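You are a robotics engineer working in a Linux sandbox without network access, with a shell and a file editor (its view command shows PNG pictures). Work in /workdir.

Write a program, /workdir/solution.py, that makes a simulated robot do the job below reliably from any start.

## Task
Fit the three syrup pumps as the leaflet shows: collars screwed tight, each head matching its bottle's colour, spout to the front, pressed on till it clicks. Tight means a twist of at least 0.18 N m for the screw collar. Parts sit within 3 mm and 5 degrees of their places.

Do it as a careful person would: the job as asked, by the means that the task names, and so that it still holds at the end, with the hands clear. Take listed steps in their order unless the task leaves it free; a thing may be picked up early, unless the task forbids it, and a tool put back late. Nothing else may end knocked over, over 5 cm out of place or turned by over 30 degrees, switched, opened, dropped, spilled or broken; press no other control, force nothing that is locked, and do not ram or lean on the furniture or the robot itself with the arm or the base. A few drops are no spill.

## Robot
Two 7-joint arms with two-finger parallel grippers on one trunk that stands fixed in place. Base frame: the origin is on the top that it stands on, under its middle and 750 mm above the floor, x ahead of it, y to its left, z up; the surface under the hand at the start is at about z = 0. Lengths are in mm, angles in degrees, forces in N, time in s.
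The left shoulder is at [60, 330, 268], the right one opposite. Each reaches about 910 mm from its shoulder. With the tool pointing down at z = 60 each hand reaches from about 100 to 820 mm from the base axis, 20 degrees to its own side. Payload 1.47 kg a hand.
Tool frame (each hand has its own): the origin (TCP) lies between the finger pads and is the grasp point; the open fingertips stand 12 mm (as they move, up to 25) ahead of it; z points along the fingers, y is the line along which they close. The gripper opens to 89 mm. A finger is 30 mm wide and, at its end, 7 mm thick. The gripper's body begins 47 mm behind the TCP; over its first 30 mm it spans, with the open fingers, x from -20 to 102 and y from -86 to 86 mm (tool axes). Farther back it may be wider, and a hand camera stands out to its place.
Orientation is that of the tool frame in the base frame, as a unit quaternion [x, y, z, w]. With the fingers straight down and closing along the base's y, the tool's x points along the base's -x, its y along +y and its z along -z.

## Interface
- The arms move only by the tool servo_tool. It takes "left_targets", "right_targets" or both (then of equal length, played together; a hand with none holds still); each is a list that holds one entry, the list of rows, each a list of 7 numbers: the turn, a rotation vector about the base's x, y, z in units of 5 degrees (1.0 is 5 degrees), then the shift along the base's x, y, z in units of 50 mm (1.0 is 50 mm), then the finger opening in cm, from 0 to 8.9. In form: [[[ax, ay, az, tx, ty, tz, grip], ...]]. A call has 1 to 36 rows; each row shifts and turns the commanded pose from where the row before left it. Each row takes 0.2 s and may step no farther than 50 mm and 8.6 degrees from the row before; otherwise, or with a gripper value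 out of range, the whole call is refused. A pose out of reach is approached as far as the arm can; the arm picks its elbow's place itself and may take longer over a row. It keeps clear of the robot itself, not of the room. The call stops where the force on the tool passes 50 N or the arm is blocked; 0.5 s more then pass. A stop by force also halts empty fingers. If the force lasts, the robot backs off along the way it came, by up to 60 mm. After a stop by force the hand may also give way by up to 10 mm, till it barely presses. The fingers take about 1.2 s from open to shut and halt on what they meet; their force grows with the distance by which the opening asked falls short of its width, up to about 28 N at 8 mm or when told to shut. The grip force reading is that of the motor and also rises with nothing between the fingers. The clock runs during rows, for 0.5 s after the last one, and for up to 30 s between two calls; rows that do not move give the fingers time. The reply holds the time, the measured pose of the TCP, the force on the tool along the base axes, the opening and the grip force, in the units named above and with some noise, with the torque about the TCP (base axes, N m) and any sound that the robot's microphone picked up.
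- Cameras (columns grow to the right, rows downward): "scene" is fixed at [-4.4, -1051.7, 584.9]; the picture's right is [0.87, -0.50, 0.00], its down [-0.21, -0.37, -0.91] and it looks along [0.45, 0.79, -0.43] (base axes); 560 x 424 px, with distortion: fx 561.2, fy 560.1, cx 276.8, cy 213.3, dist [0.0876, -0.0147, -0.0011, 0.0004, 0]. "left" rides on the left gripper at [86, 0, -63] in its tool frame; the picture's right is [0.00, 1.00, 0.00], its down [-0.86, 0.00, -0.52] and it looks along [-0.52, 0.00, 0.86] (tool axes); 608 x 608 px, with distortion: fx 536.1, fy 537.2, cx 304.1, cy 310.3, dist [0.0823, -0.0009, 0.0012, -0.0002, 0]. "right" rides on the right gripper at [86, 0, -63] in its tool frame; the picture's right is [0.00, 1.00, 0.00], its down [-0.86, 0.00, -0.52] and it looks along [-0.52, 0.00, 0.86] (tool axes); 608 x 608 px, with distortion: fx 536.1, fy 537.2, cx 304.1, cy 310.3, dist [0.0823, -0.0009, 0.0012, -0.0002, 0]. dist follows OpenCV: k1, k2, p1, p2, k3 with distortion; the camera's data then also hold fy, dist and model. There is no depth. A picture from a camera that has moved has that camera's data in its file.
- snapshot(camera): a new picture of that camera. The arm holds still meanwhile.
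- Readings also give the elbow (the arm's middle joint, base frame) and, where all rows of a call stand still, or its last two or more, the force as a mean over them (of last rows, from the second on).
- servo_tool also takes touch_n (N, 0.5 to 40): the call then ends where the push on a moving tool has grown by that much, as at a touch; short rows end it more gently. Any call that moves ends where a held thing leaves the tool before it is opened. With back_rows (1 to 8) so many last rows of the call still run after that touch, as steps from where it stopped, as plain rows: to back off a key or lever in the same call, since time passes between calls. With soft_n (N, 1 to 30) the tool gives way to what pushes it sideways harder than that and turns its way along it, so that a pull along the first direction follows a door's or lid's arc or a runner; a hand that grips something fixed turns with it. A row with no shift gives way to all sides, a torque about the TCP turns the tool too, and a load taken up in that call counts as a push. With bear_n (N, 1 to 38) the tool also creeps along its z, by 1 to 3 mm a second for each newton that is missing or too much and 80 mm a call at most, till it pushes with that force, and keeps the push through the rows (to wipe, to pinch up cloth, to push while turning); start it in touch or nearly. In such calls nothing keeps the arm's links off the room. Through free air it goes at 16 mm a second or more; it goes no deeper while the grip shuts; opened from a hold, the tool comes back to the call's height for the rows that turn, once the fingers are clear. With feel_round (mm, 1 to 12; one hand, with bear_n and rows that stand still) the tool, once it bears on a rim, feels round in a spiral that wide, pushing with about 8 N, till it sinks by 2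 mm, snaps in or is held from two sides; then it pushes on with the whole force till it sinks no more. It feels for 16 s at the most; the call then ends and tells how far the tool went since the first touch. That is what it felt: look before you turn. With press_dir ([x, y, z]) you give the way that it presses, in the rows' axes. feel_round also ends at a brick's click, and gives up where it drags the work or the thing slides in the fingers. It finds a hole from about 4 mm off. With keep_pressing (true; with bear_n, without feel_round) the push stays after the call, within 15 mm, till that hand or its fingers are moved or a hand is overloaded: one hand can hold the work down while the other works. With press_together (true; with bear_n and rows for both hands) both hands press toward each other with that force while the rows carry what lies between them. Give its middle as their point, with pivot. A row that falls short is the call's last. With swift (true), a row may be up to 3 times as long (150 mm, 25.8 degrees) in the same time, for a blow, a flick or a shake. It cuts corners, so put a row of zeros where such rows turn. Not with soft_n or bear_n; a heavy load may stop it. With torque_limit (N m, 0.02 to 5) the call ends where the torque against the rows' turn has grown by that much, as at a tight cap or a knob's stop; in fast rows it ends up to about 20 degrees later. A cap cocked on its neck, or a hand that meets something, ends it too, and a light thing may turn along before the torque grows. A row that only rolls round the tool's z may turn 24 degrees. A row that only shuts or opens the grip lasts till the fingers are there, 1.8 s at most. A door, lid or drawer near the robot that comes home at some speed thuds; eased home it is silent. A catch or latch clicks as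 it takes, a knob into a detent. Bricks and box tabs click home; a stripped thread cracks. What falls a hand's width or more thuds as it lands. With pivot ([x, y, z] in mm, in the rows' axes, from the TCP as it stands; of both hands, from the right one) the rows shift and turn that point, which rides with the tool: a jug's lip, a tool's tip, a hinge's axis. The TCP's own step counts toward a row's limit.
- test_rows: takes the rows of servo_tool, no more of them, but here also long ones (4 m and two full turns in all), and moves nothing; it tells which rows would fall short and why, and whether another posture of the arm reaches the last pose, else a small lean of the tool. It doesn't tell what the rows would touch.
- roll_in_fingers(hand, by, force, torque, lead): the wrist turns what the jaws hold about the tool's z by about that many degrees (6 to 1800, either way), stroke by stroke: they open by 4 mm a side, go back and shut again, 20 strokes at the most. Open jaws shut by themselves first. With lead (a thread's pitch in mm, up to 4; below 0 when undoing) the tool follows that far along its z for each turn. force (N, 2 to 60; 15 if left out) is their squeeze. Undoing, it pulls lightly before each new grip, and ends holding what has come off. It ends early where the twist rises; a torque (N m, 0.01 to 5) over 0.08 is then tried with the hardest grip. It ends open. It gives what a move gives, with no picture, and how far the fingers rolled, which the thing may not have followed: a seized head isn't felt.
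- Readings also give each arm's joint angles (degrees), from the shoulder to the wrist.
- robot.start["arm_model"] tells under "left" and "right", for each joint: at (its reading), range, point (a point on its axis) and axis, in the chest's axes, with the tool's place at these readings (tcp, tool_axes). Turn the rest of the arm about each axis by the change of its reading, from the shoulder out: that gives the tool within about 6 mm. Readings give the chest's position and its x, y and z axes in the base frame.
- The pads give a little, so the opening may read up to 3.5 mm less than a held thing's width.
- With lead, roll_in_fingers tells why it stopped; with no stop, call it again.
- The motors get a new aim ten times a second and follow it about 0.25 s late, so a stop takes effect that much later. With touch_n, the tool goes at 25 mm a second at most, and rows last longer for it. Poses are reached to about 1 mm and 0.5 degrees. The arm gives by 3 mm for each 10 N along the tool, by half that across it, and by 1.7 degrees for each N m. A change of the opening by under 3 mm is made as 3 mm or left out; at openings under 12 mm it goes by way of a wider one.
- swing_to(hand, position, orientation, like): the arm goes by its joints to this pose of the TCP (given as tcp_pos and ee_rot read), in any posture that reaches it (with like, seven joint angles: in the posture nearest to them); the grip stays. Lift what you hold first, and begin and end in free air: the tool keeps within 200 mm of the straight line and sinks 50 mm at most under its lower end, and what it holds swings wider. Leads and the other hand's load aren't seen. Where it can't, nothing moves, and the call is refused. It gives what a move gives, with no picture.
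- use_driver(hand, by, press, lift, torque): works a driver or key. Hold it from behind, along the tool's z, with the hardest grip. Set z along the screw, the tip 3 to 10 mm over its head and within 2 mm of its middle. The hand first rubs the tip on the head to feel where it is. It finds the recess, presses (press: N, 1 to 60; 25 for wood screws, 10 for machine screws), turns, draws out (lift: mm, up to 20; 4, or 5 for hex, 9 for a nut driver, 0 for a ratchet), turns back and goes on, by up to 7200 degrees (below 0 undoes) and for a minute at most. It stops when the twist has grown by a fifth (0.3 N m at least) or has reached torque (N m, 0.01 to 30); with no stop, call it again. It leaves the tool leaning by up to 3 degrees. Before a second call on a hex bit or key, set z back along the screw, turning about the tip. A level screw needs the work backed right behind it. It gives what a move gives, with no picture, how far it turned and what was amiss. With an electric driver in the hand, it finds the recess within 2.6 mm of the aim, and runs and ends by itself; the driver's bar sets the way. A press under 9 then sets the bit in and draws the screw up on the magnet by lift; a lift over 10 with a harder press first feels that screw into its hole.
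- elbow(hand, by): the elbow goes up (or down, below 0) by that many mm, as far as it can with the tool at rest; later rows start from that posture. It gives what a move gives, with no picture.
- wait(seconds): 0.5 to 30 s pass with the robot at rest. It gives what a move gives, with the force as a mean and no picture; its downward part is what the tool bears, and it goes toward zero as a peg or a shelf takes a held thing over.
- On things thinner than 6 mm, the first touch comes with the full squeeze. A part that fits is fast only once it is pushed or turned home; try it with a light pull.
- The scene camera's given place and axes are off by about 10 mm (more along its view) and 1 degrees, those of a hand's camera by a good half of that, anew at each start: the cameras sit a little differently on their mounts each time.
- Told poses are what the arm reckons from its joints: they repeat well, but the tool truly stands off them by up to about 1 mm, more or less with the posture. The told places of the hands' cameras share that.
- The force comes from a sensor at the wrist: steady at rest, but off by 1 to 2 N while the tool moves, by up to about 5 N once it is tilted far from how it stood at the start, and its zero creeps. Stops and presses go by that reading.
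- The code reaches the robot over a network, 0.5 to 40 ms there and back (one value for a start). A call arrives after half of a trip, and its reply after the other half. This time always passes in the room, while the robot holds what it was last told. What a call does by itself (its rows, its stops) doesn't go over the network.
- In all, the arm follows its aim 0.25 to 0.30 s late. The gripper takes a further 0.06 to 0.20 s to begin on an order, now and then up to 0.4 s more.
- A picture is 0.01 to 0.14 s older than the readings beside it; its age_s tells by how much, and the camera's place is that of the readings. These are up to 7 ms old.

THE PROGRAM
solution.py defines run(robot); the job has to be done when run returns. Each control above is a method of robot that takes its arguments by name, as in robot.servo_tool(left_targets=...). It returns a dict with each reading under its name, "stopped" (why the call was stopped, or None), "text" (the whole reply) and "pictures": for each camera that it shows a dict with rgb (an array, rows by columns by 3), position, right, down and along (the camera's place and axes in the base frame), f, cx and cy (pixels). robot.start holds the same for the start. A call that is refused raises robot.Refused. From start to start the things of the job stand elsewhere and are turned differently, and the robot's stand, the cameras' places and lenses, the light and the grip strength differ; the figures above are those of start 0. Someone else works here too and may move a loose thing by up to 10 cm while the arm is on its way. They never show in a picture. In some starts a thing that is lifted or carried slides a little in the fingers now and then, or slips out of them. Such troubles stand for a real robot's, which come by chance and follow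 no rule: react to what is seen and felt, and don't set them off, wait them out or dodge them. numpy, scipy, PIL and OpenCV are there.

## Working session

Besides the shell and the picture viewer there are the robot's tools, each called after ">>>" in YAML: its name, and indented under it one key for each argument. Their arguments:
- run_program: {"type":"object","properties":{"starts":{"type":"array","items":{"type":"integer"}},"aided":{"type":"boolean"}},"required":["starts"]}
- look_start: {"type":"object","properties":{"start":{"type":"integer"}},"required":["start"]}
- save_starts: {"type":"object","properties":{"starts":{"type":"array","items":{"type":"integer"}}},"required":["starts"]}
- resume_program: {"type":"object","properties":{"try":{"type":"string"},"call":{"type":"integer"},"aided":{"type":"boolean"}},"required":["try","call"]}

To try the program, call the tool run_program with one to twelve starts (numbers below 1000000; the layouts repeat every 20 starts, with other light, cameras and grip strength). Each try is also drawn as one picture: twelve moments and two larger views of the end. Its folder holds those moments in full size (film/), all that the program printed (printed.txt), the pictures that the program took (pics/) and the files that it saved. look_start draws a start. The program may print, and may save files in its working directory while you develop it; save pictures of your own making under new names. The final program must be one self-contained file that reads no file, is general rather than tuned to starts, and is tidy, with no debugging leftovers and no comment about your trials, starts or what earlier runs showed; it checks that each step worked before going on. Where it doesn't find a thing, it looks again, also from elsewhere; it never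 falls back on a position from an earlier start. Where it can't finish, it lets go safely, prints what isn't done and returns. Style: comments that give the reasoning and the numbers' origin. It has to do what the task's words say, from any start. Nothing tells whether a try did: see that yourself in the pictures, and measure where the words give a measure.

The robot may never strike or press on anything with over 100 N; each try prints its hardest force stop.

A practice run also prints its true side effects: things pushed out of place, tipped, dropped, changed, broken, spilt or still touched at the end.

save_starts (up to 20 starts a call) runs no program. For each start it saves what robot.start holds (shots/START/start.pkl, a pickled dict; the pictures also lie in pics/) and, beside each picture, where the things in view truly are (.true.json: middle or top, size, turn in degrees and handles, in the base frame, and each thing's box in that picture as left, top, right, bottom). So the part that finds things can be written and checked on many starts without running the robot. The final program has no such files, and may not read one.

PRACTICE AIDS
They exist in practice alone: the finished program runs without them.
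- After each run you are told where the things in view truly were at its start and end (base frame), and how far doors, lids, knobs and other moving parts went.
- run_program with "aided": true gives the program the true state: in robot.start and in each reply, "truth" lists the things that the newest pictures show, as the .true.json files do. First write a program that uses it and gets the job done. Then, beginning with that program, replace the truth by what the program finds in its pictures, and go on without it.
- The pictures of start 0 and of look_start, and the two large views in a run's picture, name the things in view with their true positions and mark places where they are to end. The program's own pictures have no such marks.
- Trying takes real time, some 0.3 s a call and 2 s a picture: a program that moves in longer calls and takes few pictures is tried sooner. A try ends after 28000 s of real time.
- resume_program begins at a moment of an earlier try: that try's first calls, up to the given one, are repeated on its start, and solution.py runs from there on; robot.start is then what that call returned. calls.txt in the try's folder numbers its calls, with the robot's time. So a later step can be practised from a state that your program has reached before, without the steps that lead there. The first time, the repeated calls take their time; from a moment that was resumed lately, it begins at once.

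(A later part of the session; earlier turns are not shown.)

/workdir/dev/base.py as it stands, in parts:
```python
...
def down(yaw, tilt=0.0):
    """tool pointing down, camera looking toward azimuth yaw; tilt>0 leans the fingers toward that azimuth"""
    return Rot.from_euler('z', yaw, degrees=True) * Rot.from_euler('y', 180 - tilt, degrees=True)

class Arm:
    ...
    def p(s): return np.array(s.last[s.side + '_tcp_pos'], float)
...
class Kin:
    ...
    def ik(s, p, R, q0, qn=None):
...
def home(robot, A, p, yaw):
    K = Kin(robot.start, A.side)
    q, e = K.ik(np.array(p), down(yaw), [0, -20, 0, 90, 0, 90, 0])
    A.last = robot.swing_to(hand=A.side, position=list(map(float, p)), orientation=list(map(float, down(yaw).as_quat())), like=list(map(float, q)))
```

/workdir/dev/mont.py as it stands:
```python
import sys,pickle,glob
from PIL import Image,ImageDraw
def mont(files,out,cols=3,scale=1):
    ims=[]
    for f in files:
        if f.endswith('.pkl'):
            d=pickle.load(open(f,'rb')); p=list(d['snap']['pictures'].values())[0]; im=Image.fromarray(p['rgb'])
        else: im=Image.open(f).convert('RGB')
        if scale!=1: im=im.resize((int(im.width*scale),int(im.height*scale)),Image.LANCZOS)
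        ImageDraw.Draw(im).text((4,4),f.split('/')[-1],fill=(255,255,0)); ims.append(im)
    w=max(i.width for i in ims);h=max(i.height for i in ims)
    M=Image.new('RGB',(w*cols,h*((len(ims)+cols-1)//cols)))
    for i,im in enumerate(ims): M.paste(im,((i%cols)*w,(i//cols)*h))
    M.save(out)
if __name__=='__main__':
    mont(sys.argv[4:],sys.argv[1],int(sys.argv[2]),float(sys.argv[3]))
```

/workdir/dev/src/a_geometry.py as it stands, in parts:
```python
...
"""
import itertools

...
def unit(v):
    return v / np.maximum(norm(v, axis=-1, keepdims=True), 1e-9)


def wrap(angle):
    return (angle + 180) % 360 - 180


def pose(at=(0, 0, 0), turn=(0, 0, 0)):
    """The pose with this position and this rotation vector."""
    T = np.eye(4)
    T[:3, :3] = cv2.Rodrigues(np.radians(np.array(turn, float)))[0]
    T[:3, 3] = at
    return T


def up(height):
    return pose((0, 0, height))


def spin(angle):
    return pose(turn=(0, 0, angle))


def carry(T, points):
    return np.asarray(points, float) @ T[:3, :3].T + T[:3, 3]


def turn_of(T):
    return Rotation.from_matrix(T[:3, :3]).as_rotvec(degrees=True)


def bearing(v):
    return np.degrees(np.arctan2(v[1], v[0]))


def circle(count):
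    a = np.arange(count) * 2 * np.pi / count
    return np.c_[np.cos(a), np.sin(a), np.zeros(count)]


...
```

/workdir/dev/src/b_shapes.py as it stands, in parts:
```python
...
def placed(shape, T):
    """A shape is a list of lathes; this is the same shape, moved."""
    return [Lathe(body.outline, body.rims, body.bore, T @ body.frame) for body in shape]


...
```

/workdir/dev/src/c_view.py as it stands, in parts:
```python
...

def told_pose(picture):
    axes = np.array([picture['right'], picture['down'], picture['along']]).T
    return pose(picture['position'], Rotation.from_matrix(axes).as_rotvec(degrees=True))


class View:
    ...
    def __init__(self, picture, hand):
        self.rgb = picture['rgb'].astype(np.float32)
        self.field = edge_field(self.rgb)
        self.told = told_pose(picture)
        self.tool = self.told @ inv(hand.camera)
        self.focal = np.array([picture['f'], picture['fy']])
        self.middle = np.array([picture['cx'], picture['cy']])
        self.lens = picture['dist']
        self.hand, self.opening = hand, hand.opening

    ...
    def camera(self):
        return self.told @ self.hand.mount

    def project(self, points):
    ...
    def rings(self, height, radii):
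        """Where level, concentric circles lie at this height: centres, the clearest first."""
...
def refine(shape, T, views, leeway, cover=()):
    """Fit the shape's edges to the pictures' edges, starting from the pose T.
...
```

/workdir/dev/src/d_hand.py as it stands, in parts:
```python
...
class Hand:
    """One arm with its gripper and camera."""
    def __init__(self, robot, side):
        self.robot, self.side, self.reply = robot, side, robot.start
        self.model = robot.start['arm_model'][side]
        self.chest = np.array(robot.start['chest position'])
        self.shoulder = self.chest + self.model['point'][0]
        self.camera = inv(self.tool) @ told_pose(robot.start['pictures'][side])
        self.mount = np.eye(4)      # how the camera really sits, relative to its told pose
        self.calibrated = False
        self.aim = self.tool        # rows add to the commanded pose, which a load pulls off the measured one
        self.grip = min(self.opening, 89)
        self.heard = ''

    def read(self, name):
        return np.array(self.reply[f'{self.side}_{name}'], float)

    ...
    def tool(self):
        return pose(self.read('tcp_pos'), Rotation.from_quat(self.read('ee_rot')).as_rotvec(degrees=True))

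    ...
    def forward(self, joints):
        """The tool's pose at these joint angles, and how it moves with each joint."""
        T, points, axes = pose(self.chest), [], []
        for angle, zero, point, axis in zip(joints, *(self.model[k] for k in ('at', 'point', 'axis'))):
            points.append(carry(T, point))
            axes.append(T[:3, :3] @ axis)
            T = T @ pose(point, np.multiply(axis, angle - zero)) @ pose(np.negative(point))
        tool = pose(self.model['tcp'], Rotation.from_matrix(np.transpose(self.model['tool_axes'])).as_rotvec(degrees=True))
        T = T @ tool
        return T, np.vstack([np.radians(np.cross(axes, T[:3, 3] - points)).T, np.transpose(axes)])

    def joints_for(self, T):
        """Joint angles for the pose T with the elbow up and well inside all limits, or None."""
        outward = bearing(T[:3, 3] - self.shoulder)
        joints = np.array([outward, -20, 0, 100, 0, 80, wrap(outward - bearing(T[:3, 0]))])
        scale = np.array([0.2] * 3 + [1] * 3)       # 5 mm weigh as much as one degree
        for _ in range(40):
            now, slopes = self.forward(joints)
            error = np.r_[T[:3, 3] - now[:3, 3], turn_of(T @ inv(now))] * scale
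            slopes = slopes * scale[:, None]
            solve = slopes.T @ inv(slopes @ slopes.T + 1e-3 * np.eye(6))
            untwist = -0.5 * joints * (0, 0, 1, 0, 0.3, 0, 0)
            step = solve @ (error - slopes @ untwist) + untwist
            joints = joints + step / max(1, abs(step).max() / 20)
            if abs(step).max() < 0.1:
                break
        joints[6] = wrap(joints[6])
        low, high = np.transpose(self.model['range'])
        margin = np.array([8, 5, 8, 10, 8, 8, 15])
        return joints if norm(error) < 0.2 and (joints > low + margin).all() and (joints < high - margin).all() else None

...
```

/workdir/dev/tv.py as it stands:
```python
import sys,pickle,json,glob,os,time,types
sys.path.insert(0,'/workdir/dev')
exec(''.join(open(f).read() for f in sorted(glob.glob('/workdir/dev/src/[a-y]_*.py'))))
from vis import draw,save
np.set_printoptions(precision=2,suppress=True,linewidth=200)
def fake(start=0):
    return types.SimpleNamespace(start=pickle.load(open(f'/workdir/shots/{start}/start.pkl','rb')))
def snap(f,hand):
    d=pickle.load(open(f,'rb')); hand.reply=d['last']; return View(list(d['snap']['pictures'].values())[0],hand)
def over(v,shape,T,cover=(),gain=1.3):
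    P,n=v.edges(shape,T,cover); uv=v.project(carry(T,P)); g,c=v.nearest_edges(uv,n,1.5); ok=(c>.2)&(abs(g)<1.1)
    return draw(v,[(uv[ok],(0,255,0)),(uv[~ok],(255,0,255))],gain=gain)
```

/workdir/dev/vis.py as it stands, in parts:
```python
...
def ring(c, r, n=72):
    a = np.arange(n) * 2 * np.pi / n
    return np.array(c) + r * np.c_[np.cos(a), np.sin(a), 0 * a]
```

```bash
cd /workdir/dev; cat > t8.py <<'E'
exec(open('tv.py').read())
for s in range(20):
    r=fake(s); H=[Hand(r,k) for k in('right','left')]
    print(s,H[0].camera[:3,3],turn_of(H[0].camera),H[1].camera[:3,3],turn_of(H[1].camera))
for f in sorted(glob.glob('../runs/004_start0/snap_*.pkl'))+sorted(glob.glob('../runs/007_start8/snap_*.pkl')):
    h=H[0]; v=snap(f,h); C=inv(h.tool)@v.told; print(f[-14:],C[:3,3],turn_of(C),h.tool[:3,3],h.read('joint angles'))
from base import Kin,down
K=Kin(r.start,'right')
for rr in(150,170,190,210,230,260):
    for z in(36,100,160,220): print(rr,z,*K.ik(np.array([60+rr,-330,z]),down(180),[0,-20,0,100,0,80,0]))
E
python3 t8.py; grep -h "joint angles\|tcp_pos" ../runs/006_start0/printed.txt | head; cut -c1-250 ../runs/006_start0/printed.txt | head -40
```

```text
0 [ 86.3   1.  -63.6] [-24.4  -24.51  87.55] [ 85.97   0.5  -63.17] [-24.36 -24.44  87.54]
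1 [ 77.5   -0.65 -50.3 ] [-24.42 -24.41  87.53] [ 85.88  -0.63 -63.17] [-24.38 -24.45  87.55]
2 [ 85.4   0.8 -63.9] [-24.33 -24.41  87.54] [ 85.3   0.3 -63.1] [-24.38 -24.4   87.56]
3 [ 86.03   0.7  -63.43] [-24.51 -24.33  87.59] [ 85.93   0.23 -62.73] [-24.48 -24.34  87.6 ]
4 [ 85.4   -0.77 -63.8 ] [-24.47 -24.46  87.57] [ 86.   -0.9 -63.2] [-24.39 -24.49  87.6 ]
5 [ 85.33   0.24 -63.43] [-24.42 -24.4   87.66] [ 85.8  -0.2 -63. ] [-24.38 -24.32  87.6 ]
6 [ 85.5   0.9 -63.7] [-24.47 -24.46  87.59] [ 85.6   0.3 -63.5] [-24.48 -24.39  87.55]
7 [ 86.3  -0.7 -63.7] [-24.45 -24.49  87.51] [ 86.7  -0.3 -63.3] [-24.46 -24.48  87.53]
8 [ 86.93  -0.7  -63.93] [-24.43 -24.54  87.62] [ 87.1   -0.27 -63.3 ] [-24.41 -24.51  87.56]
9 [ 84.5   1.  -63. ] [-24.44 -24.42  87.55] [ 85.5  -0.1 -63.3] [-24.47 -24.46  87.55]
10 [ 86.37   0.87 -63.77] [-24.31 -24.36  87.59] [ 85.97   0.56 -63.48] [-24.42 -24.33  87.62]
11 [ 85.7    0.96 -64.1 ] [-24.41 -24.44  87.5 ] [ 85.4   0.1 -63. ] [-24.51 -24.41  87.52]
12 [ 85.1    0.03 -63.7 ] [-24.32 -24.47  87.39] [ 86.7  -0.4 -62.5] [-24.3  -24.42  87.51]
13 [ 86.4  -0.6 -63.8] [-24.42 -24.38  87.64] [ 86.8   -0.17 -63.  ] [-24.38 -24.38  87.58]
14 [ 85.37   0.33 -63.97] [-24.35 -24.38  87.48] [ 85.63   0.   -63.03] [-24.35 -24.45  87.54]
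15 [ 85.2    0.43 -63.7 ] [-24.41 -24.47  87.55] [ 85.7   0.  -63.3] [-24.39 -24.5   87.55]
16 [ 86.6   0.8 -63.6] [-24.5  -24.52  87.58] [ 85.9   0.5 -63.1] [-24.47 -24.54  87.61]
17 [ 86.27  -0.93 -63.77] [-24.45 -24.39  87.52] [ 86.4  -0.5 -63. ] [-24.48 -24.46  87.56]
18 [ 86.4   0.8 -63.6] [-24.46 -24.47  87.58] [ 85.97   0.   -63.27] [-24.46 -24.45  87.6 ]
19 [ 85.67  -0.43 -63.67] [-24.42 -24.35  87.71] [ 86.1  -0.5 -63.2] [-24.41 -24.44  87.68]
/snap_col1.pkl [ 86.38   0.66 -63.89] [-24.33 -24.41  87.51] [ 282.6 -277.1  125.2] [-68.5 -68.9  69.7 149.3  49.   98.2 140.4]
/snap_col2.pkl [ 86.6    0.34 -63.47] [-24.42 -24.45  87.52] [ 248.9 -268.   126.2] [-42.3 -90.3  56.9 168.9  57.1  97.5 175.6]
snap_head1.pkl [ 86.22   0.38 -63.71] [-24.35 -24.51  87.51] [ 315.7 -391.1  128.7] [-78.2 -69.9  62.  159.5  56.8  80.6 120.4]
snap_head2.pkl [ 86.53   0.67 -63.6 ] [-24.34 -24.56  87.47] [ 365.5 -392.2  126.5] [-104.3  -59.7   83.4  130.7   41.5   91.4  129.3]
snap_neck1.pkl [ 86.85   1.12 -63.76] [-24.46 -24.62  87.52] [ 340.  -213.7  250.7] [-51.7 -65.   49.9 139.6  43.8  93.4 157.8]
snap_neck2.pkl [ 86.27   0.62 -63.74] [-24.39 -24.37  87.57] [ 388.3 -214.4  247.8] [-82.2 -42.8  76.3 112.9  33.9 106.8 162.2]
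snap_neck3.pkl [ 85.81   1.09 -63.28] [-24.39 -24.4   87.55] [ 297.  -273.9  238.8] [-35.5 -77.5  18.8 167.8  46.7  83.  101. ]
snap_over1.pkl [ 86.44   0.55 -63.42] [-24.39 -24.42  87.46] [ 329.6 -149.5  463.8] [-83.2 -38.1  64.7  76.4  34.4 142.3 172.3]
snap_over2.pkl [ 86.58   0.72 -63.7 ] [-24.34 -24.43  87.58] [330.2 -75.1 462.6] [-95.4 -51.3  59.1  65.3  56.5 154.6 175.2]
snap_over3.pkl [ 86.13   0.93 -63.46] [-24.31 -24.47  87.56] [ 329.5 -250.6  463.3] [-93.1 -45.   55.6  82.9  25.3 142.2 145.1]
snap_pump1.pkl [ 85.88   0.45 -63.78] [-24.36 -24.42  87.52] [258.6  68.3 258.7] [-36.6 -57.   70.1 113.4  51.7  92.8 158.2]
snap_pump2.pkl [ 85.16   0.28 -63.33] [-24.38 -24.27  87.51] [256.7  -5.6 225.7] [ -9.9 -60.6  51.3 152.4  72.2  70.3 104.1]
snap_pump3.pkl [ 85.65   0.41 -62.68] [-24.46 -24.29  87.61] [251.4 -29.8 191.9] [ 12.5 -52.   38.3 170.7  94.6  49.8  81.8]
nap_c_down.pkl [ 87.28   0.86 -63.85] [-24.37 -24.46  87.56] [ 240.1 -100.    36.3] [ 15.  -10.8  41.  164.4  17.4  25.1 129.6]
nap_c_grip.pkl [ 87.28   0.86 -63.85] [-24.37 -24.47  87.57] [ 240.1 -100.    36.3] [ 15.  -10.9  41.  164.4  17.4  25.1 129.6]
ap_c_hover.pkl [ 87.2    0.48 -63.9 ] [-24.44 -24.4   87.56] [240.2 -99.8 100.2] [ 20.3 -26.4  34.5 161.5  22.   43.  125.4]
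/snap_c_in.pkl [ 85.43   0.89 -63.94] [-24.43 -24.37  87.61] [ 379.9 -100.1  200.1] [ 28.4 -12.9   6.8 135.4   2.2  57.2  33.9]
nap_c_over.pkl [ 85.69   0.67 -63.99] [-24.41 -24.31  87.61] [ 379.6 -100.2  249.6] [ 28.6 -15.7   6.5 129.6   1.8  65.7  34.2]
ap_c_roll0.pkl [ 85.78   0.69 -63.69] [-24.33 -24.35  87.6 ] [ 379.3 -100.3  161.5] [ 19.9 -10.3  15.4 139.4   3.8  50.   32.7]
ap_c_roll1.pkl [ 85.92   1.1  -63.84] [-24.4  -24.39  87.6 ] [ 381.1 -100.7  159. ] [ -3.5 -12.   38.1 139.3  10.1  50.1  45.9]
ap_c_roll2.pkl [ 85.88   0.72 -63.93] [-24.26 -24.36  87.53] [ 381.3 -100.7  159. ] [ -3.4 -11.8  38.  139.1   9.6  50.3  47.8]
nap_p_done.pkl [ 85.87   0.56 -63.97] [-24.34 -24.34  87.55] [ 379.8 -100.6  260. ] [ 33.7 -15.6   1.8 127.7   0.4  68.   35.2]
nap_p_down.pkl [ 85.8    0.64 -64.  ] [-24.37 -24.36  87.64] [334.7 129.8 160.3] [ 44.9  16.8  15.6 107.8  -5.3  56.   62.8]
nap_p_grip.pkl [ 85.41   0.76 -63.7 ] [-24.37 -24.37  87.67] [334.7 129.9 160.3] [ 44.9  16.8  15.6 107.8  -5.3  56.   63.2]
ap_p_hover.pkl [ 85.68   1.03 -64.08] [-24.34 -24.34  87.65] [334.2 129.6 229.5] [ 45.   12.9  15.9 101.2  -4.3  66.5  62.1]
/snap_p_in.pkl [ 85.51   0.69 -63.8 ] [-24.44 -24.32  87.58] [ 379.8 -100.2  219.6] [ 34.5 -13.9   1.1 132.9   0.4  60.9  35.8]
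nap_p_lift.pkl [ 85.8    0.72 -63.5 ] [-24.45 -24.29  87.62] [334.3 129.3 321. ] [44.5 11.5 16.7 88.1 -3.3 80.8 61.3]
nap_p_over.pkl [ 85.76   0.66 -63.96] [-24.37 -24.37  87.65] [ 379.5 -100.6  309.6] [ 35.2 -16.6   0.6 120.6  -0.2  76.1  35.8]
ap_s_roll0.pkl [-461.82  896.3  -318.06] [69.06 21.81 30.37] [ 379.3 -100.3  161.5] [ 19.9 -10.3  15.4 139.4   3.8  50.   32.7]
ap_s_roll1.pkl [-157.2   995.49 -323.37] [70.73 10.44 14.39] [ 381.1 -100.7  159. ] [ -3.5 -12.   38.1 139.3  10.1  50.1  45.9]
ap_s_roll2.pkl [-131.4  1001.36 -316.99] [71.19  9.51 13.09] [ 381.3 -100.7  159. ] [ -3.4 -11.8  38.  139.1   9.6  50.3  47.8]
150 36 [  0.01 -61.54  -0.   193.5    0.    48.05   0.01] 3.853450822414963e-06
150 100 [  0.01 -77.92   0.   186.26   0.    71.67   0.01] 0.00011499669382625641
150 160 [  0.01 -78.23   0.   176.52   0.    81.72   0.01] 7.900058590699119e-07
150 220 [  0.01 -75.1    0.   165.95   0.    89.16   0.  ] 0.00011091372003255161
170 36 [  0.01 -45.88  -0.   188.96   0.    36.93   0.01] 1.645520643865987e-05
170 100 [  0.01 -65.73   0.   183.31   0.    62.43   0.01] 2.5360706704198717e-07
170 160 [  0.01 -69.86   0.   174.52   0.    75.35   0.01] 0.00024941194894187733
170 220 [  0.01 -68.9    0.   164.45   0.    84.46   0.  ] 2.221396339409677e-05
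190 36 [  0.01 -35.72  -0.   184.83   0.    30.9    0.01] 1.1798243780526679e-05
190 100 [  0.01 -55.6   -0.   180.16   0.    55.46   0.01] 4.851763899012967e-07
190 160 [  0.01 -62.08   0.   172.22   0.    69.87   0.  ] 1.3987365881359684e-05
190 220 [  0.01 -62.85  -0.   162.66   0.    80.2    0.  ] 1.8086518855597577e-06
210 36 [  0.01 -28.23  -0.   180.87   0.    27.37   0.  ] 1.6863157665550506e-06
210 100 [  0.01 -47.11  -0.   176.87   0.    50.25   0.  ] 3.0260282832196434e-06
210 160 [  0.01 -54.91  -0.   169.65   0.    65.27   0.  ] 2.36296108622948e-05
210 220 [  0.   -57.01  -0.   160.6    0.    76.43   0.  ] 0.00010162349423759024
230 36 [  0.01 -22.26  -0.   176.99   0.    25.28   0.  ] 2.0255791712411015e-07
230 100 [  0.01 -39.87  -0.   173.48   0.    46.4    0.  ] 4.995046839038464e-06
230 160 [  0.01 -48.33  -0.   166.88   0.    61.47   0.  ] 5.71741295350616e-05
230 220 [  0.   -51.42  -0.   158.3    0.    73.13   0.  ] 5.7446464060580116e-05
260 36 [  0.01 -15.    -0.   171.23   0.    23.78   0.  ] 1.3850785067458532e-07
260 100 [  0.01 -30.72  -0.   168.25   0.    42.48   0.  ] 2.856527120188117e-06
260 160 [  0.   -39.46  -0.   162.39   0.    57.08   0.  ] 2.626744551904524e-05
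260 220 [  0.   -43.51  -0.   154.48   0.    69.04   0.  ] 0.00021396622811257045
left_tcp_pos: [300.7, 299.5, 399.6]
left_joint angles: [22.3, -43.5, -8.2, 124.1, -5.7, 99.0, -164.6]
right_tcp_pos: [330.2, -200.3, 330.2]
right_joint angles: [24.3, -35.1, 1.0, 131.4, 0.5, 83.6, 25.0]
[ 25.6 -35.    0.1 131.5   0.   83.6  25.7]
1.9272375106811523 clock: 6.4
left_tcp_pos: [300.7, 299.5, 399.6]
left_ee_rot: [0.0, 1.0, 0.0, 0.001]
left_contact_force: [-0.3, -0.3, -0.2]
left_moment: [0.05, -0.04, 0.01]
left_gripper_width: 88.8
left_grip_force: 0.1
left_joint angles: [22.3, -43.5, -8.2, 124.1, -5.7, 99.0, -164.6]
left_elbow: [-88.9, 399.0, 516.0]
right_tcp_pos: [330.2, -200.3, 330.2]
right_ee_rot: [1.0, 0.0, 0.001, 0.0]
right_contact_force: [-0.1, 0.0, 0.1]
right_moment: [0.0, 0.0, 0.0]
right_gripper_width: 88.8
right_grip_force: 0.0
right_joint angles: [24.3, -35.1, 1.0, 131.4, 0.5, 83.6, 25.0]
right_elbow: [-55.0, -381.0, 537.9]
chest position: [0.0, 0.0, 267.9]
chest axes: [[1.0, 0.0, 0.0], [0.0, 1.0, 0.0], [0.0, 0.0, 1.0]]
[208, -415] 180 0.2 {'stopped': None, 'text': 'every row is in reach', 'every row is in reach': '', 'pictures': {}}
[208, -415] 120 0.1 every row is in reach
[208, -415] 240 0.4 every row is in reach
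[208, -415] 60 0.5 every row is in reach
[208, -415] 300 0.5 right hand would fall short: row 3 (row 3: joint 2, 4 at its end (1 is at the shoulder); short by 14.0 mm and 0.0 degrees; another posture of the arm reaches the last pose)
[200, -311] 180 0.2 {'stopped': None, 'text': 'right hand would fall short: row 3 (row 3: joint 2, 4 at its end (1 is at the shoulder); short by 63.0 mm and 0.0 degrees; another posture of the arm reaches the last pose)', 'right hand would fall short
[200, -311] 120 0.3 right hand would fall short: row 3 (row 3: the arm would meet the robot's body; short by 116.0 mm and 0.0 degrees; no clear posture reaches the last pose from here; it does with the tool turned by [-7.0, 13.0, 0.0] degrees about t
[200, -311] 240 0.3 right hand would fall short: row 3 (row 3: joint 2, 4 at its end (1 is at the shoulder); short by 63.0 mm and 0.0 degrees; another posture of the arm reaches the last pose)
[200, -311] 60 0.4 right hand would fall short: row 3 (row 3: joint 4, 7 at its end (1 is at the shoulder); short by 66.0 mm and 0.0 degrees; another posture of the arm reaches the last pose)
[200, -311] 300 0.4 right hand would fall short: row 2, 3 (row 2: the arm would meet the robot's body; short by 11.0 mm and 0.0 degrees; no clear posture reaches the last pose from here; it does with the tool turned by [-8.0, 13.0, 0.0] degrees about
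[225, -222] 180 0.2 {'stopped': None, 'text': 'every row is in reach', 'every row is in reach': '', 'pictures': {}}
[225, -222] 120 0.3 every row is in reach
[225, -222] 240 0.1 every row is in reach
[225, -222] 60 0.4 every row is in reach
[225, -222] 300 0.1 every row is in reach
[218, -178] 180 0.1 {'stopped': None, 'text': 'every row is in reach', 'every row is in reach': '', 'pictures': {}}
[218, -178] 120 0.1 every row is in reach
[218, -178] 240 0.1 every row is in reach
[218, -178] 60 0.4 every row is in reach
[218, -178] 300 0.1 every row is in reach
```

```bash
cd /workdir/dev; cat > t8.py <<'E'
exec(open('tv.py').read())
nom=np.array([86,0,-63])
for s in range(20):
    r=fake(s); H=[Hand(r,k) for k in('right','left')]
    print(s,*[(told_pose(r.start['pictures'][h.side])[:3,3]-carry(h.tool,nom),round(bearing(-h.tool[:3,0]))) for h in H])
for f in sorted(glob.glob('../runs/004_start0/snap_*.pkl'))+sorted(glob.glob('../runs/007_start8/snap_[cp]*.pkl'))+sorted(glob.glob('../runs/008_start8/snap_*.pkl')):
    h=H[0]; v=snap(f,h); print(f[-14:],v.told[:3,3]-carry(h.tool,nom),round(bearing(-h.tool[:3,0])),h.tool[:3,3])
for s in (1,): 
    for k in('left','right'): print({a:b for a,b in fake(s).start['pictures'][k].items() if a!='rgb'})
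E
python3 t8.py
```

```text
0 (array([-0.3,  1. ,  0.6]), 0) (array([0.03, 0.5 , 0.17]), 0)
1 (array([  8.5 ,  -0.62, -12.7 ]), 0) (array([ 0.13, -0.63,  0.17]), 0)
2 (array([0.6, 0.8, 0.9]), 0) (array([0.7, 0.3, 0.1]), 0)
3 (array([-0.03,  0.7 ,  0.43]), 0) (array([ 0.07,  0.23, -0.27]), 0)
4 (array([ 0.6 , -0.77,  0.8 ]), 0) (array([-0. , -0.9,  0.2]), 0)
5 (array([0.67, 0.25, 0.43]), 0) (array([ 0.2, -0.2,  0. ]), 0)
6 (array([0.5, 0.9, 0.7]), 0) (array([0.4, 0.3, 0.5]), 0)
7 (array([-0.3, -0.7,  0.7]), 0) (array([-0.7, -0.3,  0.3]), 0)
8 (array([-0.93, -0.7 ,  0.93]), 0) (array([-1.1 , -0.27,  0.3 ]), 0)
9 (array([1.5, 1. , 0. ]), 0) (array([ 0.5, -0.1,  0.3]), 0)
10 (array([-0.37,  0.87,  0.77]), 0) (array([0.03, 0.57, 0.47]), 0)
11 (array([0.3 , 0.95, 1.1 ]), 0) (array([0.6, 0.1, 0. ]), 0)
12 (array([0.9 , 0.03, 0.7 ]), 0) (array([-0.7, -0.4, -0.5]), 0)
13 (array([-0.4, -0.6,  0.8]), 0) (array([-0.8 , -0.17,  0.  ]), 0)
14 (array([0.63, 0.33, 0.97]), 0) (array([0.37, 0.  , 0.03]), 0)
15 (array([0.8 , 0.43, 0.7 ]), 0) (array([0.3, 0. , 0.3]), 0)
16 (array([-0.6,  0.8,  0.6]), 0) (array([0.1, 0.5, 0.1]), 0)
17 (array([-0.27, -0.92,  0.77]), 0) (array([-0.4, -0.5,  0. ]), 0)
18 (array([-0.4,  0.8,  0.6]), 0) (array([0.03, 0.  , 0.27]), 0)
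19 (array([ 0.33, -0.42,  0.67]), 0) (array([-0.1, -0.5,  0.2]), 0)
/snap_col1.pkl [-0.03  0.66  0.97] 0 [ 282.6 -277.1  125.2]
/snap_col2.pkl [-0.36  0.58  0.48] -29 [ 248.9 -268.   126.2]
snap_head1.pkl [-0.21  0.39  0.71] 0 [ 315.7 -391.1  128.7]
snap_head2.pkl [-0.21  0.68  0.77] 0 [ 365.5 -392.2  126.5]
snap_neck1.pkl [-0.85  1.12  0.76] 0 [ 340.  -213.7  250.7]
snap_neck2.pkl [0.08 0.62 0.78] 0 [ 388.3 -214.4  247.8]
snap_neck3.pkl [-0.75  0.79  0.34] 45 [ 297.  -273.9  238.8]
snap_over1.pkl [-0.21  0.55  0.57] 0 [ 329.6 -149.5  463.8]
snap_over2.pkl [-0.22  0.72  0.88] 0 [330.2 -75.1 462.6]
snap_over3.pkl [0.09 0.92 0.47] 0 [ 329.5 -250.6  463.3]
snap_pump1.pkl [-0.23  0.41  0.78] 45 [258.6  68.3 258.7]
snap_pump2.pkl [-0.18  0.61  0.7 ] 80 [256.7  -5.6 225.7]
snap_pump3.pkl [-0.33  0.53  0.06] 80 [251.4 -29.8 191.9]
nap_c_down.pkl [-0.86 -1.28  0.86] 90 [ 240.1 -100.    36.3]
nap_c_grip.pkl [-0.86 -1.28  0.86] 90 [ 240.1 -100.    36.3]
ap_c_hover.pkl [-0.48 -1.2   0.9 ] 90 [240.2 -99.8 100.2]
/snap_c_in.pkl [-0.57 -0.9   0.93] 180 [ 379.9 -100.1  200.1]
nap_c_over.pkl [-0.32 -0.67  0.99] 180 [ 379.6 -100.2  249.6]
ap_c_roll0.pkl [-0.22 -0.69  0.69] 180 [ 379.3 -100.3  161.5]
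ap_c_roll1.pkl [-0.43 -1.02  0.83] 162 [ 381.1 -100.7  159. ]
ap_c_roll2.pkl [-0.36 -0.64  0.92] 160 [ 381.3 -100.7  159. ]
nap_p_done.pkl [-0.13 -0.55  0.97] 180 [ 379.8 -100.6  260. ]
nap_p_down.pkl [-0.2  -0.65  1.  ] -180 [334.7 129.8 160.3]
nap_p_grip.pkl [-0.6  -0.76  0.7 ] 180 [334.7 129.9 160.3]
ap_p_hover.pkl [-0.32 -1.02  1.09] -180 [334.2 129.6 229.5]
/snap_p_in.pkl [-0.5  -0.69  0.8 ] 180 [ 379.8 -100.2  219.6]
nap_p_lift.pkl [-0.2  -0.72  0.5 ] -180 [334.3 129.3 321. ]
nap_p_over.pkl [-0.25 -0.65  0.96] -180 [ 379.5 -100.6  309.6]
nap_c_done.pkl [-0.2  -0.73  1.1 ] 180 [379.3 -99.9 260.1]
nap_h_done.pkl [-0.4  -0.72  0.7 ] -180 [ 377.6 -101.1  274.6]
nap_h_down.pkl [-0.39 -1.07  1.06] 145 [ 241.4 -324.8   42.7]
nap_h_grip.pkl [-0.39 -1.17  1.06] 145 [ 241.4 -324.8   42.7]
ap_h_hover.pkl [-0.4  -0.97  0.66] 145 [ 241.  -324.6  110.5]
_h_over228.pkl [-0.47 -0.68  1.03] 180 [379.8 -99.9 228.1]
_h_over240.pkl [-0.09 -0.9   0.81] 180 [ 379.5 -100.1  239.4]
_h_over260.pkl [-0.45 -0.99  0.94] -180 [380.5 -99.7 259.8]
nap_h_push.pkl [-0.62 -0.88  0.88] 180 [382.3 -98.9 209.8]
{'position': array([370. ,  81.6, 463. ]), 'right': array([-0.,  1., -0.]), 'down': array([0.85, 0.  , 0.52]), 'along': array([ 0.52,  0.  , -0.85]), 'f': 536.1, 'cx': 304.1, 'cy': 310.3, 'fy': 537.2, 'dist': array([ 0.08, -0.  ,  0.  , -0.  ,  0.  ]), 'model': 'radial', 'age_s': 0.035}
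{'position': array([ 291. , -280.6,  410.6]), 'right': array([0., 1., 0.]), 'down': array([ 0.86, -0.  ,  0.52]), 'along': array([ 0.52,  0.  , -0.86]), 'f': 536.1, 'cx': 304.1, 'cy': 310.3, 'fy': 537.2, 'dist': array([ 0.08, -0.  ,  0.  , -0.  ,  0.  ]), 'model': 'radial', 'age_s': 0.027}
```

```bash
cd /workdir/dev; python3 - <<'E'
import pickle,numpy as np
for n in('c_down','c_grip','p_down','p_grip'):
    d=pickle.load(open(f'../runs/007_start8/snap_{n}.pkl','rb')); p=d['snap']['pictures']['right']
    print([list(map(float,p[k])) for k in('position','right','down','along')],d['last']['right_tcp_pos'],d['last']['right_ee_rot'])
E
cat ../shots/1/pics/000_right.json; python3 mont.py m.png 3 1 ../shots/1/pics/000_right.png ../shots/1/pics/000_left.png ../shots/2/pics/000_right.png
```

```text
[[239.6, -187.1, 100.4], [-1.0, 0.0001, 0.0046], [0.0025, 0.8572, 0.515], [-0.0039, 0.515, -0.8572]] [240.1, -100.0, 36.3] [-0.707, 0.707, 0.001, -0.003]
[[239.6, -187.1, 100.4], [-1.0, 0.0002, 0.0045], [0.0025, 0.8572, 0.515], [-0.0038, 0.515, -0.8572]] [240.1, -100.0, 36.3] [-0.707, 0.707, 0.001, -0.003]
[[420.5, 129.2, 224.3], [0.0011, -1.0, -0.0016], [-0.8563, -0.0017, 0.5164], [-0.5164, 0.0009, -0.8563]] [334.7, 129.8, 160.3] [1.0, 0.001, 0.0, -0.001]
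[[420.1, 128.5, 224.0], [-0.0075, -1.0, -0.0017], [-0.8563, 0.0056, 0.5164], [-0.5164, 0.0053, -0.8563]] [334.7, 129.9, 160.3] [1.0, -0.003, 0.0, -0.001]
{"position": [291.0, -280.6, 410.6], "right": [0.0013, 1.0, 0.004], "down": [0.8557, -0.0031, 0.5174], "along": [0.5174, 0.0027, -0.8557], "f": 536.1, "cx": 304.1, "cy": 310.3, "fy": 537.2, "dist": [0.0823, -0.0009, 0.0012, -0.0002, 0], "model": "radial", "age_s": 0.027}
```

View /workdir/dev/m.png

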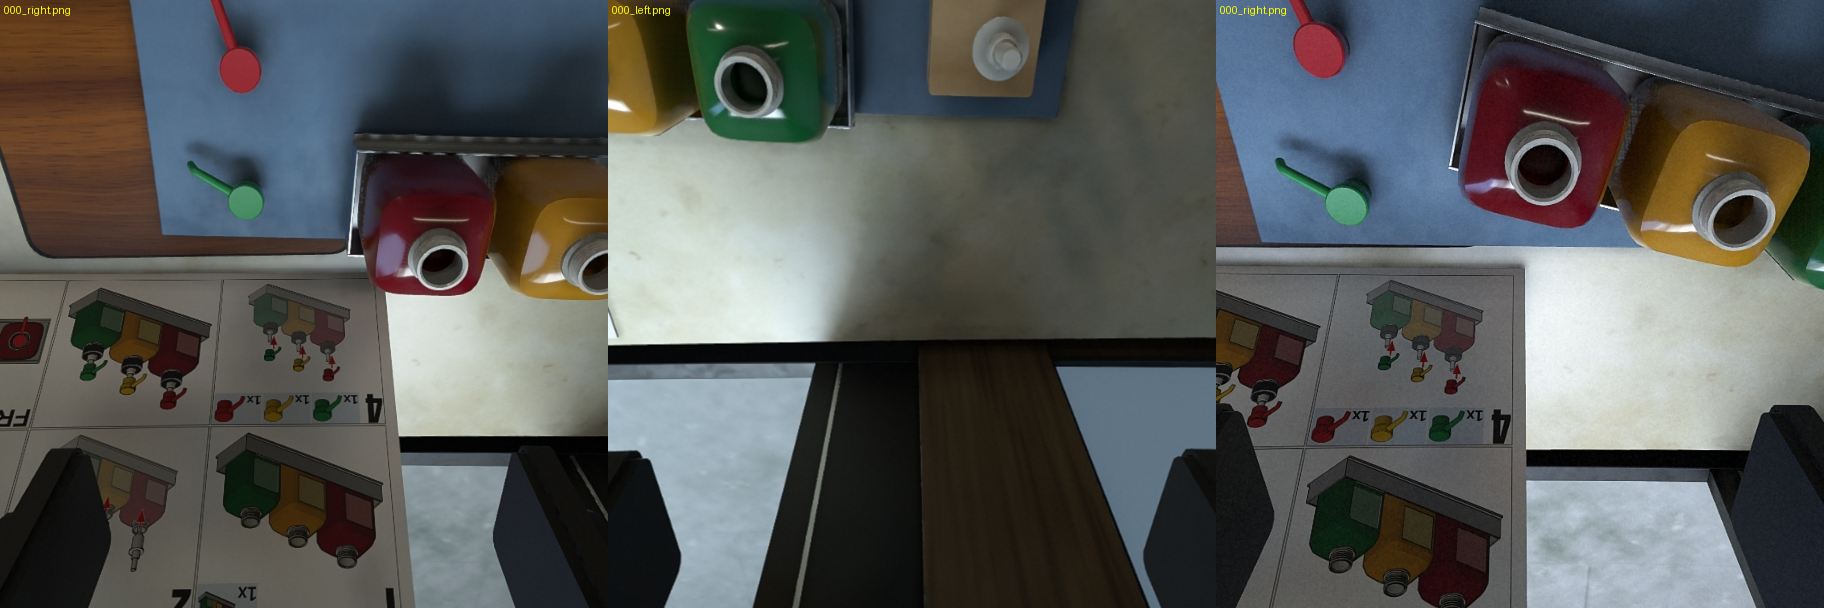

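```bash
cd /workdir/dev; df -h /workdir | tail -1; head -5 ../runs/007_start8/calls.txt | cut -c1-300; ls ../runs/007_start8/pics | head -8
python3 - <<'E'
s=open('src/c_view.py').read()
s=s.replace('''def told_pose(picture):
    axes = np.array([picture['right'], picture['down'], picture['along']]).T
    return pose(picture['position'], Rotation.from_matrix(axes).as_rotvec(degrees=True))
''','''def told_pose(picture):
    T = pose(picture['position'])
    T[:3, :3] = np.transpose([picture['right'], picture['down'], picture['along']])
    return pose(T[:3, 3], turn_of(T))
''').replace('''        self.told = told_pose(picture)
        self.tool = self.told @ inv(hand.camera)
''','''        # The picture's axes have more digits than the tool's reading; the place is the reading's,
        # so that what is seen is in the same terms as what is commanded.
        self.tool = pose(hand.tool[:3, 3], turn_of(told_pose(picture) @ inv(hand.told_mount)))
''').replace("self.told @ self.hand.mount","self.tool @ self.hand.mount")
open('src/c_view.py','w').write(s)
s=open('src/d_hand.py').read()
s=s.replace('''        self.camera = inv(self.tool) @ told_pose(robot.start['pictures'][side])
        self.mount = np.eye(4)      # how the camera really sits, relative to its told pose
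''','''        self.told_mount = inv(self.tool) @ told_pose(robot.start['pictures'][side])
        self.mount = self.told_mount        # the camera's pose in the tool's frame
''').replace("margin = np.array([8, 5, 8, 10, 8, 8, 15])","margin = np.array([8, 5, 8, 6, 8, 8, 15])")
s=s.replace('''        tool = pose(self.model['tcp'], Rotation.from_matrix(np.transpose(self.model['tool_axes'])).as_rotvec(degrees=True))
        T = T @ tool
''','''        tool = pose(self.model['tcp'])
        tool[:3, :3] = np.transpose(self.model['tool_axes'])
        T = T @ tool
''')
open('src/d_hand.py','w').write(s)
E
cat > src/e_station.py <<'E'
# ---------------------------------------------------------------- the station

@dataclass(eq=False)
class Kind:
    """A kind of part. Heights are in its own frame, unless said otherwise."""
    name: str
    shape: list         # what shows of it where it waits
    held: list          # what shows of it in the hand
    fitted: list        # what shows of it on a bottle
    ring: tuple         # the height and the radii of the circles that it is spotted by
    waits: float        # its origin's height in the base frame, on the board or in the holder
    home: np.ndarray    # its pose when fitted, from the neck's rim
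    top: float
    bottom: float
    width: float        # where it is gripped
    tips: float         # the fingertips' height in that grip


PUMP = Kind('pump', PUMP_TOP + PUMP_BODY, PUMP_TOP + PUMP_BODY + DIP_TUBE, PUMP_TOP, (2.5, (15,)),
            130, up(0), 42, -118, 16, 5)
COLLAR = Kind('collar', COLLAR_BODY, COLLAR_BODY, COLLAR_BODY, (0, (8.55, 19)),
              28, up(7), 0, -20, 39, -16)
HEAD = Kind('head', HEAD_BODY + SPOUT, HEAD_BODY + SPOUT, HEAD_BODY + SPOUT, (0, (13.5,)),
            34, up(56) @ spin(-90), 0, -26, 28, -16)
KINDS = (PUMP, COLLAR, HEAD)

# Seen from the front, the leaflet shows red, yellow and green from left to right. The rack's x runs
# that way, so its front is -y; its origin is the middle neck's rim.
COLOURS = ('red', 'yellow', 'green')
HUES = np.array([352, 44, 140])
PITCH = 95
RIM_HEIGHT = 142        # 143 on the board, a little less where the rack overhangs it
WORK_AREA = ((60, 700), (-680, 460))


@dataclass(eq=False)
class Thing:
    """A part, or a bottle (kind None), and the views that showed it."""
    kind: Kind
    colour: int
    pose: np.ndarray
    support: float
    sightings: list


def colour_of(rgb):
    """The index of this colour in COLOURS, or None for a dull or another one."""
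    hue, saturation, _ = cv2.cvtColor(np.float32(rgb).reshape(1, 1, 3), cv2.COLOR_RGB2HSV)[0, 0]
    off = abs(wrap(hue - HUES))
    return int(off.argmin()) if saturation > 0.2 and off.min() < 40 else None


def stack(count):
    """The shape of a neck with its first `count` parts on, from its rim."""
    return NECK + [body for kind in KINDS[:count] for body in placed(kind.fitted, kind.home)]


def spout_bearing(view, T):
    """Which way the spout of the head at T points: along it lies the head's colour, with edges beside it."""
    bearings = np.arange(0, 360, 4)
    own = view.colour(carry(T, 8 * circle(12)))
    line = np.linspace((19, 0, -2), (41, 0, -2), 12)
    along = [view.colour(carry(T @ spin(a), line)) for a in bearings]
    likeness = unit(np.array(along) - np.mean(along, -1, keepdims=True)) @ unit(own - own.mean())
    likely = bearings[np.argsort(-likeness)[:8]]
    return max(likely, key=lambda a: refine(SPOUT, T @ spin(a), [view], (0, 0, 0, 0, 0, 2))[1])


def gather(things):
    """Merge the sightings of each thing; the best attested come first."""
    merged = []
    for thing in sorted(things, key=lambda t: -t.support):
        for other in merged:
            if thing.colour == other.colour and norm(thing.pose[:2, 3] - other.pose[:2, 3]) < 28:
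                if all(thing.sightings[0][0] is not view for view, _ in other.sightings):
                    other.support += thing.support
                    other.sightings += thing.sightings
                break
        else:
            merged.append(thing)
    return sorted(merged, key=lambda t: -t.support)


class Station:
    """What is known of the rack and the loose parts."""

    def __init__(self):
        self.rack = None
        self.fitted = [0, 0, 0]     # how many parts each bottle carries
        self.loose = []
        self.holder = []            # the places in it where pumps stood
        self.landmarks = []

    def rim(self, bottle):
        return self.rack @ pose(((bottle - 1) * PITCH, 0, 0))

    def rack_shape(self):
        return [body for i in range(3) for body in placed(stack(self.fitted[i]), pose(((i - 1) * PITCH, 0, 0)))]

    def blocks(self, without=None):
        """The obstacles as upright blocks: pose of the top, half length, half width, and radius added to those."""
        blocks = [(pose((60, side * 330, 420)), 0, 0, 70) for side in (-1, 1)]      # the arms' bases
        blocks += [(pose((*at, 64)), 0, 0, 42) for at in self.holder]
        parts = [(t.kind, t.pose) for t in self.loose if t is not without]
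        if self.rack is not None:
            blocks += [(self.rack @ up(-104), 142, 47, 0), (self.rack @ up(-22), 122, 27, 12)]      # tray, bottles
            for i in range(3):
                blocks.append((self.rim(i), 0, 0, 18))
                parts += [(kind, self.rim(i) @ kind.home) for kind in KINDS[:self.fitted[i]]]
        for kind, T in parts:
            blocks += {PUMP: [(T @ up(3), 0, 0, 15), (T @ up(42), 0, 0, 8)], COLLAR: [(T, 0, 0, 19.5)],
                       HEAD: [(T, 0, 0, 14), (T @ pose((30, 0, 0)), 18, 0, 4)]}[kind]
        return blocks

    def room(self, points, without=None):
        """How far the nearest obstacle is from these points."""
        room = np.inf
        for T, length, width, radius in self.blocks(without):
            x, y, z = carry(inv(T), points).T
            beside = np.hypot((abs(x) - length).clip(0), (abs(y) - width).clip(0)) - radius
            room = min(room, np.maximum(beside, z).min())
        return room

    def spot_bottles(self, view):
        for count in set(self.fitted):
            last = KINDS[count - 1]
            height, radii = (last.home[2, 3] + last.ring[0], last.ring[1]) if count else (0, (12.2, 15.2))
            shape = [body for body in stack(count) if body.rims]
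            for centre in view.rings(RIM_HEIGHT + height, radii):
                T = pose(centre) @ up(-height)
                colour = colour_of(view.colour(carry(T @ up(-24), 28 * circle(24))))
                if colour is not None and self.fitted[colour] == count:
                    T, support = refine(shape, T, [view], (3, 3, 8, 0, 0, 0))
                    if support > 0.55:
                        yield Thing(None, colour, T, support, [(view, view.project(T[:3, 3]))])

    def spot_parts(self, view, kind):
        for centre in view.rings(kind.waits + kind.ring[0], kind.ring[1]):
            # What seems to lie behind something known is that thing itself, taken at a wrong height.
            if self.room(np.linspace(centre + (0, 0, 5), view.camera[:3, 3], 80)[:60]) < 0:
                continue
            T = pose(centre) @ up(-kind.ring[0])
            colour = colour_of(view.colour(carry(pose(centre), (8 if kind is HEAD else 12) * circle(16))))
            if (colour is None) == (kind is HEAD):
                continue
            if kind is HEAD:
                T = T @ spin(spout_bearing(view, T))
            T, support = refine(kind.shape, T, [view], (3, 3, 8, 0, 0, 4 * (kind is HEAD)))
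            if support > (0.55 if kind is PUMP else 0.65):
                yield Thing(kind, colour, T, support, [(view, view.project(T[:3, 3]))])

    def find_rack(self, views):
        """Any two bottles at the right distance tell the rack's pose."""
        bottles = gather([bottle for view in views for bottle in self.spot_bottles(view)])
        pairs = [(a, b) for a, b in itertools.permutations(bottles, 2) if a.colour < b.colour
                 and abs(norm(b.pose[:2, 3] - a.pose[:2, 3]) / (b.colour - a.colour) - PITCH) < 10]
        if not pairs:
            return None
        a, b = max(pairs, key=lambda pair: pair[0].support * pair[1].support)
        T = a.pose @ spin(bearing(b.pose[:3, 3] - a.pose[:3, 3])) @ pose(((1 - a.colour) * PITCH, 0, 0))
        own = [t for t in bottles if norm(carry(T, ((t.colour - 1) * PITCH, 0, 0))[:2] - t.pose[:2, 3]) < 25]
        self.landmarks += own
        views = list({id(view): view for t in own for view, _ in t.sightings}.values())
        return refine(self.rack_shape(), T, views, (4, 4, 5, 0.5, 2, 2))[0]

    def interpret(self, views):
        """Forget where things were and find them in these views."""
        self.loose, self.landmarks = [], []
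        self.rack = self.find_rack(views)
        for number, kind in enumerate(KINDS):
            things = gather([part for view in views for part in self.spot_parts(view, kind)])
            wanted = [i if kind is HEAD else None for i in range(3) if self.fitted[i] <= number]
            for thing in things:
                if thing.colour in wanted:
                    wanted.remove(thing.colour)
                    leeway = (3, 3, 5, 0, 0, 4 * (kind is HEAD))
                    thing.pose = refine(kind.shape, thing.pose, [view for view, _ in thing.sightings], leeway)[0]
                    self.loose.append(thing)
        self.landmarks += self.loose

    def calibrate(self, hand):
        """Find the camera's mount that brings all sightings of each landmark to one point."""
        marks = [t for t in self.landmarks if len(t.sightings) > 1]
        start = np.concatenate([np.zeros(6)] + [t.pose[:3, 3] for t in marks])
        heights = np.array([t.kind.waits if t.kind else RIM_HEIGHT for t in marks])
        doubt = np.array([1 if t.kind else 5 for t in marks])

        def misfit(x):
            hand.mount = hand.told_mount @ pose(x[:3], x[3:6])
            places = x[6:].reshape(-1, 3)
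            pixels = [view.project(at) - seen for at, t in zip(places, marks) for view, seen in t.sightings]
            return np.concatenate([np.ravel(pixels) / 0.5, (places[:, 2] - heights) / doubt, x[:3] / 15, x[3:6]])

        solution = least_squares(misfit, start, loss='soft_l1').x
        return np.median(abs(misfit(solution)))


E
sed -i 's/^import itertools$/import itertools\nfrom dataclasses import dataclass/' src/a_geometry.py
cat > t9.py <<'E'
exec(open('tv.py').read())
h=Hand(fake(0),'right'); told=h.told_mount.copy()
V=[snap(f'../runs/004_start0/snap_{n}.pkl',h) for n in 'over1 over2 over3 neck1 neck3 pump1'.split()]
for err in(0,25,-25):
    h.mount=told@pose((0,0,err)); S=Station()
    for k in range(3):
        t=time.time(); S.interpret(V); print(round(time.time()-t,1),S.rack[:3,3],turn_of(S.rack))
        if k!=1:
            for x in S.landmarks: print('   ',x.kind and x.kind.name,x.colour,x.pose[:3,3],turn_of(x.pose)[2].round(1),round(x.support,2),len(x.sightings))
        if k<2: r=S.calibrate(h); D=inv(told)@h.mount; print('cal',r,D[:3,3],turn_of(D))
E
python3 t9.py
```

```text
/dev/vda        252G  1.6G   80G   2% /
1 3.4 s servo_tool
2 7.7 s swing_to
3 9.5 s servo_tool
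4 10.5 s servo_tool
5 11.3 s servo_tool
000_left.json
000_left.png
000_right.json
000_right.png
000_scene.json
000_scene.png
014_right.json
014_right.png
7.0 [ 372.8  -118.98  146.73] [   0.21    0.36 -100.12]
    None 2 [ 354.94 -210.46  146.97] 0.0 4.41 5
    None 1 [ 372.81 -118.78  147.3 ] 0.0 4.35 5
    None 0 [390.31 -25.3  146.55] 0.0 3.32 4
    pump None [339.22  83.43 131.74] 0.0 2.34 3
    pump None [268.9   84.14 128.95] 0.0 1.47 2
    pump None [410.12  84.34 130.61] 0.0 1.39 2
    collar None [ 245.21 -149.45   32.68] 0.0 3.57 4
    collar None [ 260.57 -276.97   32.82] 0.0 3.5 4
    collar None [244.33 -69.05  30.39] 0.0 2.65 3
    head 2 [ 434.17 -374.47   35.48] -120.2 2.39 3
    head 0 [ 347.65 -378.83   40.56] -140.4 1.61 2
    head 1 [ 248.35 -375.92   38.16] 144.9 1.55 2
cal 0.2162821065834919 [-7.26 -1.85  5.3 ] [-0.32  0.59  0.4 ]
6.8 [ 373.88 -122.25  143.23] [   0.21   -0.01 -100.48]
cal 0.22738115867048236 [-7.23 -1.93  5.41] [-0.33  0.59  0.4 ]
7.1 [ 373.86 -122.27  143.16] [   0.2    -0.02 -100.49]
    None 2 [ 356.84 -215.66  142.37] 0.0 4.46 5
    None 1 [ 373.7  -122.21  143.79] 0.0 4.42 5
    None 0 [391.16 -28.9  143.59] 0.0 3.31 4
    pump None [341.14  79.66 130.14] 0.0 2.36 3
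    pump None [410.96  79.82 130.5 ] 0.0 2.18 3
    pump None [271.11  79.42 130.05] 0.0 1.58 2
    collar None [ 261.64 -277.79   27.26] 0.0 3.65 4
    collar None [ 247.01 -150.64   27.34] 0.0 3.62 4
    collar None [246.75 -70.54  27.32] 0.0 2.68 3
    head 2 [ 433.32 -375.26   34.25] -121.0 2.43 3
    head 0 [ 348.24 -381.08   32.4 ] -140.8 1.61 2
    head 1 [ 248.94 -376.59   31.91] 144.9 1.6 2
7.2 [ 374.83 -119.1   123.41] [  -0.24   -0.07 -100.08]
    None 1 [ 373.34 -119.47  129.56] 0.0 2.62 3
    None 2 [ 357.14 -211.78  130.04] 0.0 2.61 3
    None 0 [389.88 -26.55 131.32] 0.0 2.33 3
    pump None [338.66  75.39 125.69] 0.0 1.52 2
    pump None [ 256.95 -130.46  133.55] 0.0 1.21 2
    pump None [255.79 -89.56 135.5 ] 0.0 1.2 2
    collar None [ 263.01 -276.04   11.21] 0.0 3.44 4
    collar None [ 247.92 -149.4    21.87] 0.0 2.52 3
    collar None [248.19 -69.32  20.48] 0.0 0.95 1
    head 2 [ 432.17 -369.46   24.85] -119.7 1.64 2
    head 1 [ 251.17 -372.32   21.89] 146.1 1.57 2
    head 0 [ 348.92 -376.19   22.17] -139.7 1.51 2
cal 0.24008083404260105 [-7.48  1.24  3.1 ] [0.12 0.48 0.38]
7.1 [ 373.75 -123.24  144.76] [  -0.19   -0.27 -100.46]
cal 0.23318225786762808 [-7.24 -1.9   5.36] [-0.33  0.59  0.4 ]
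6.8 [ 373.89 -122.26  143.19] [   0.21   -0.01 -100.48]
    None 2 [ 356.84 -215.66  142.43] 0.0 4.45 5
    None 1 [ 373.73 -122.19  143.84] 0.0 4.42 5
    None 0 [391.18 -28.88 143.65] 0.0 3.31 4
    pump None [341.15  79.68 130.2 ] 0.0 2.36 3
    pump None [271.12  79.42 130.1 ] 0.0 1.58 2
    pump None [411.24  79.94 130.34] 0.0 1.51 2
    collar None [ 261.68 -277.81   27.22] 0.0 3.66 4
    collar None [ 247.03 -150.63   27.32] 0.0 3.62 4
    collar None [246.77 -70.53  27.38] 0.0 2.68 3
    head 2 [ 433.37 -375.25   34.3 ] -121.0 2.44 3
    head 0 [ 348.3  -381.05   32.46] -140.8 1.6 2
    head 1 [ 249.01 -376.6    31.92] 144.9 1.57 2
6.8 [ 377.01 -120.75  141.81] [  -0.09   -0.04 -100.21]
    None 2 [ 358.74 -224.3   140.32] 0.0 2.45 4
    None 1 [ 377.15 -121.31  141.08] 0.0 2.42 4
    None 0 [395.65 -20.   138.59] 0.0 1.98 3
    pump None [340.16  95.67 131.55] 0.0 1.27 2
    pump None [415.92  92.52 130.81] 0.0 0.66 1
    pump None [266.72  87.8  143.15] 0.0 0.56 1
    collar None [ 241.74 -147.19   44.29] 0.0 2.24 3
    collar None [ 258.46 -277.32   56.31] 0.0 2.21 3
    collar None [241.58 -67.77  50.26] 0.0 1.49 2
    head 2 [ 439.93 -386.77   35.32] -120.8 1.48 2
    head 1 [ 245.4  -379.9    51.18] 145.6 1.47 2
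    head 0 [ 349.47 -386.3    38.01] -142.0 0.72 1
cal 0.34536791105958997 [-7.15 -4.7   4.59] [-0.79  0.36  0.43]
6.6 [ 374.54 -123.89  143.23] [   0.35    0.35 -100.51]
cal 0.1918096226317516 [-7.25 -1.76  5.24] [-0.31  0.59  0.4 ]
6.7 [ 373.87 -122.27  143.28] [   0.19   -0.01 -100.48]
    None 2 [ 356.85 -215.68  142.55] 0.0 4.45 5
    None 1 [ 373.7  -122.21  143.9 ] 0.0 4.43 5
    None 0 [391.16 -28.89 143.69] 0.0 3.31 4
    pump None [341.11  79.64 130.36] 0.0 2.36 3
    pump None [271.1   79.39 130.28] 0.0 1.58 2
    pump None [411.19  79.9  130.48] 0.0 1.51 2
    collar None [ 261.6  -277.8    27.45] 0.0 3.65 4
    collar None [ 246.94 -150.64   27.37] 0.0 3.62 4
    collar None [246.7  -70.54  27.52] 0.0 2.68 3
    head 2 [ 433.26 -375.23   34.47] -121.0 2.44 3
    head 0 [ 348.21 -381.08   32.54] -140.8 1.6 2
    head 1 [ 248.91 -376.61   32.06] 144.9 1.56 2
```

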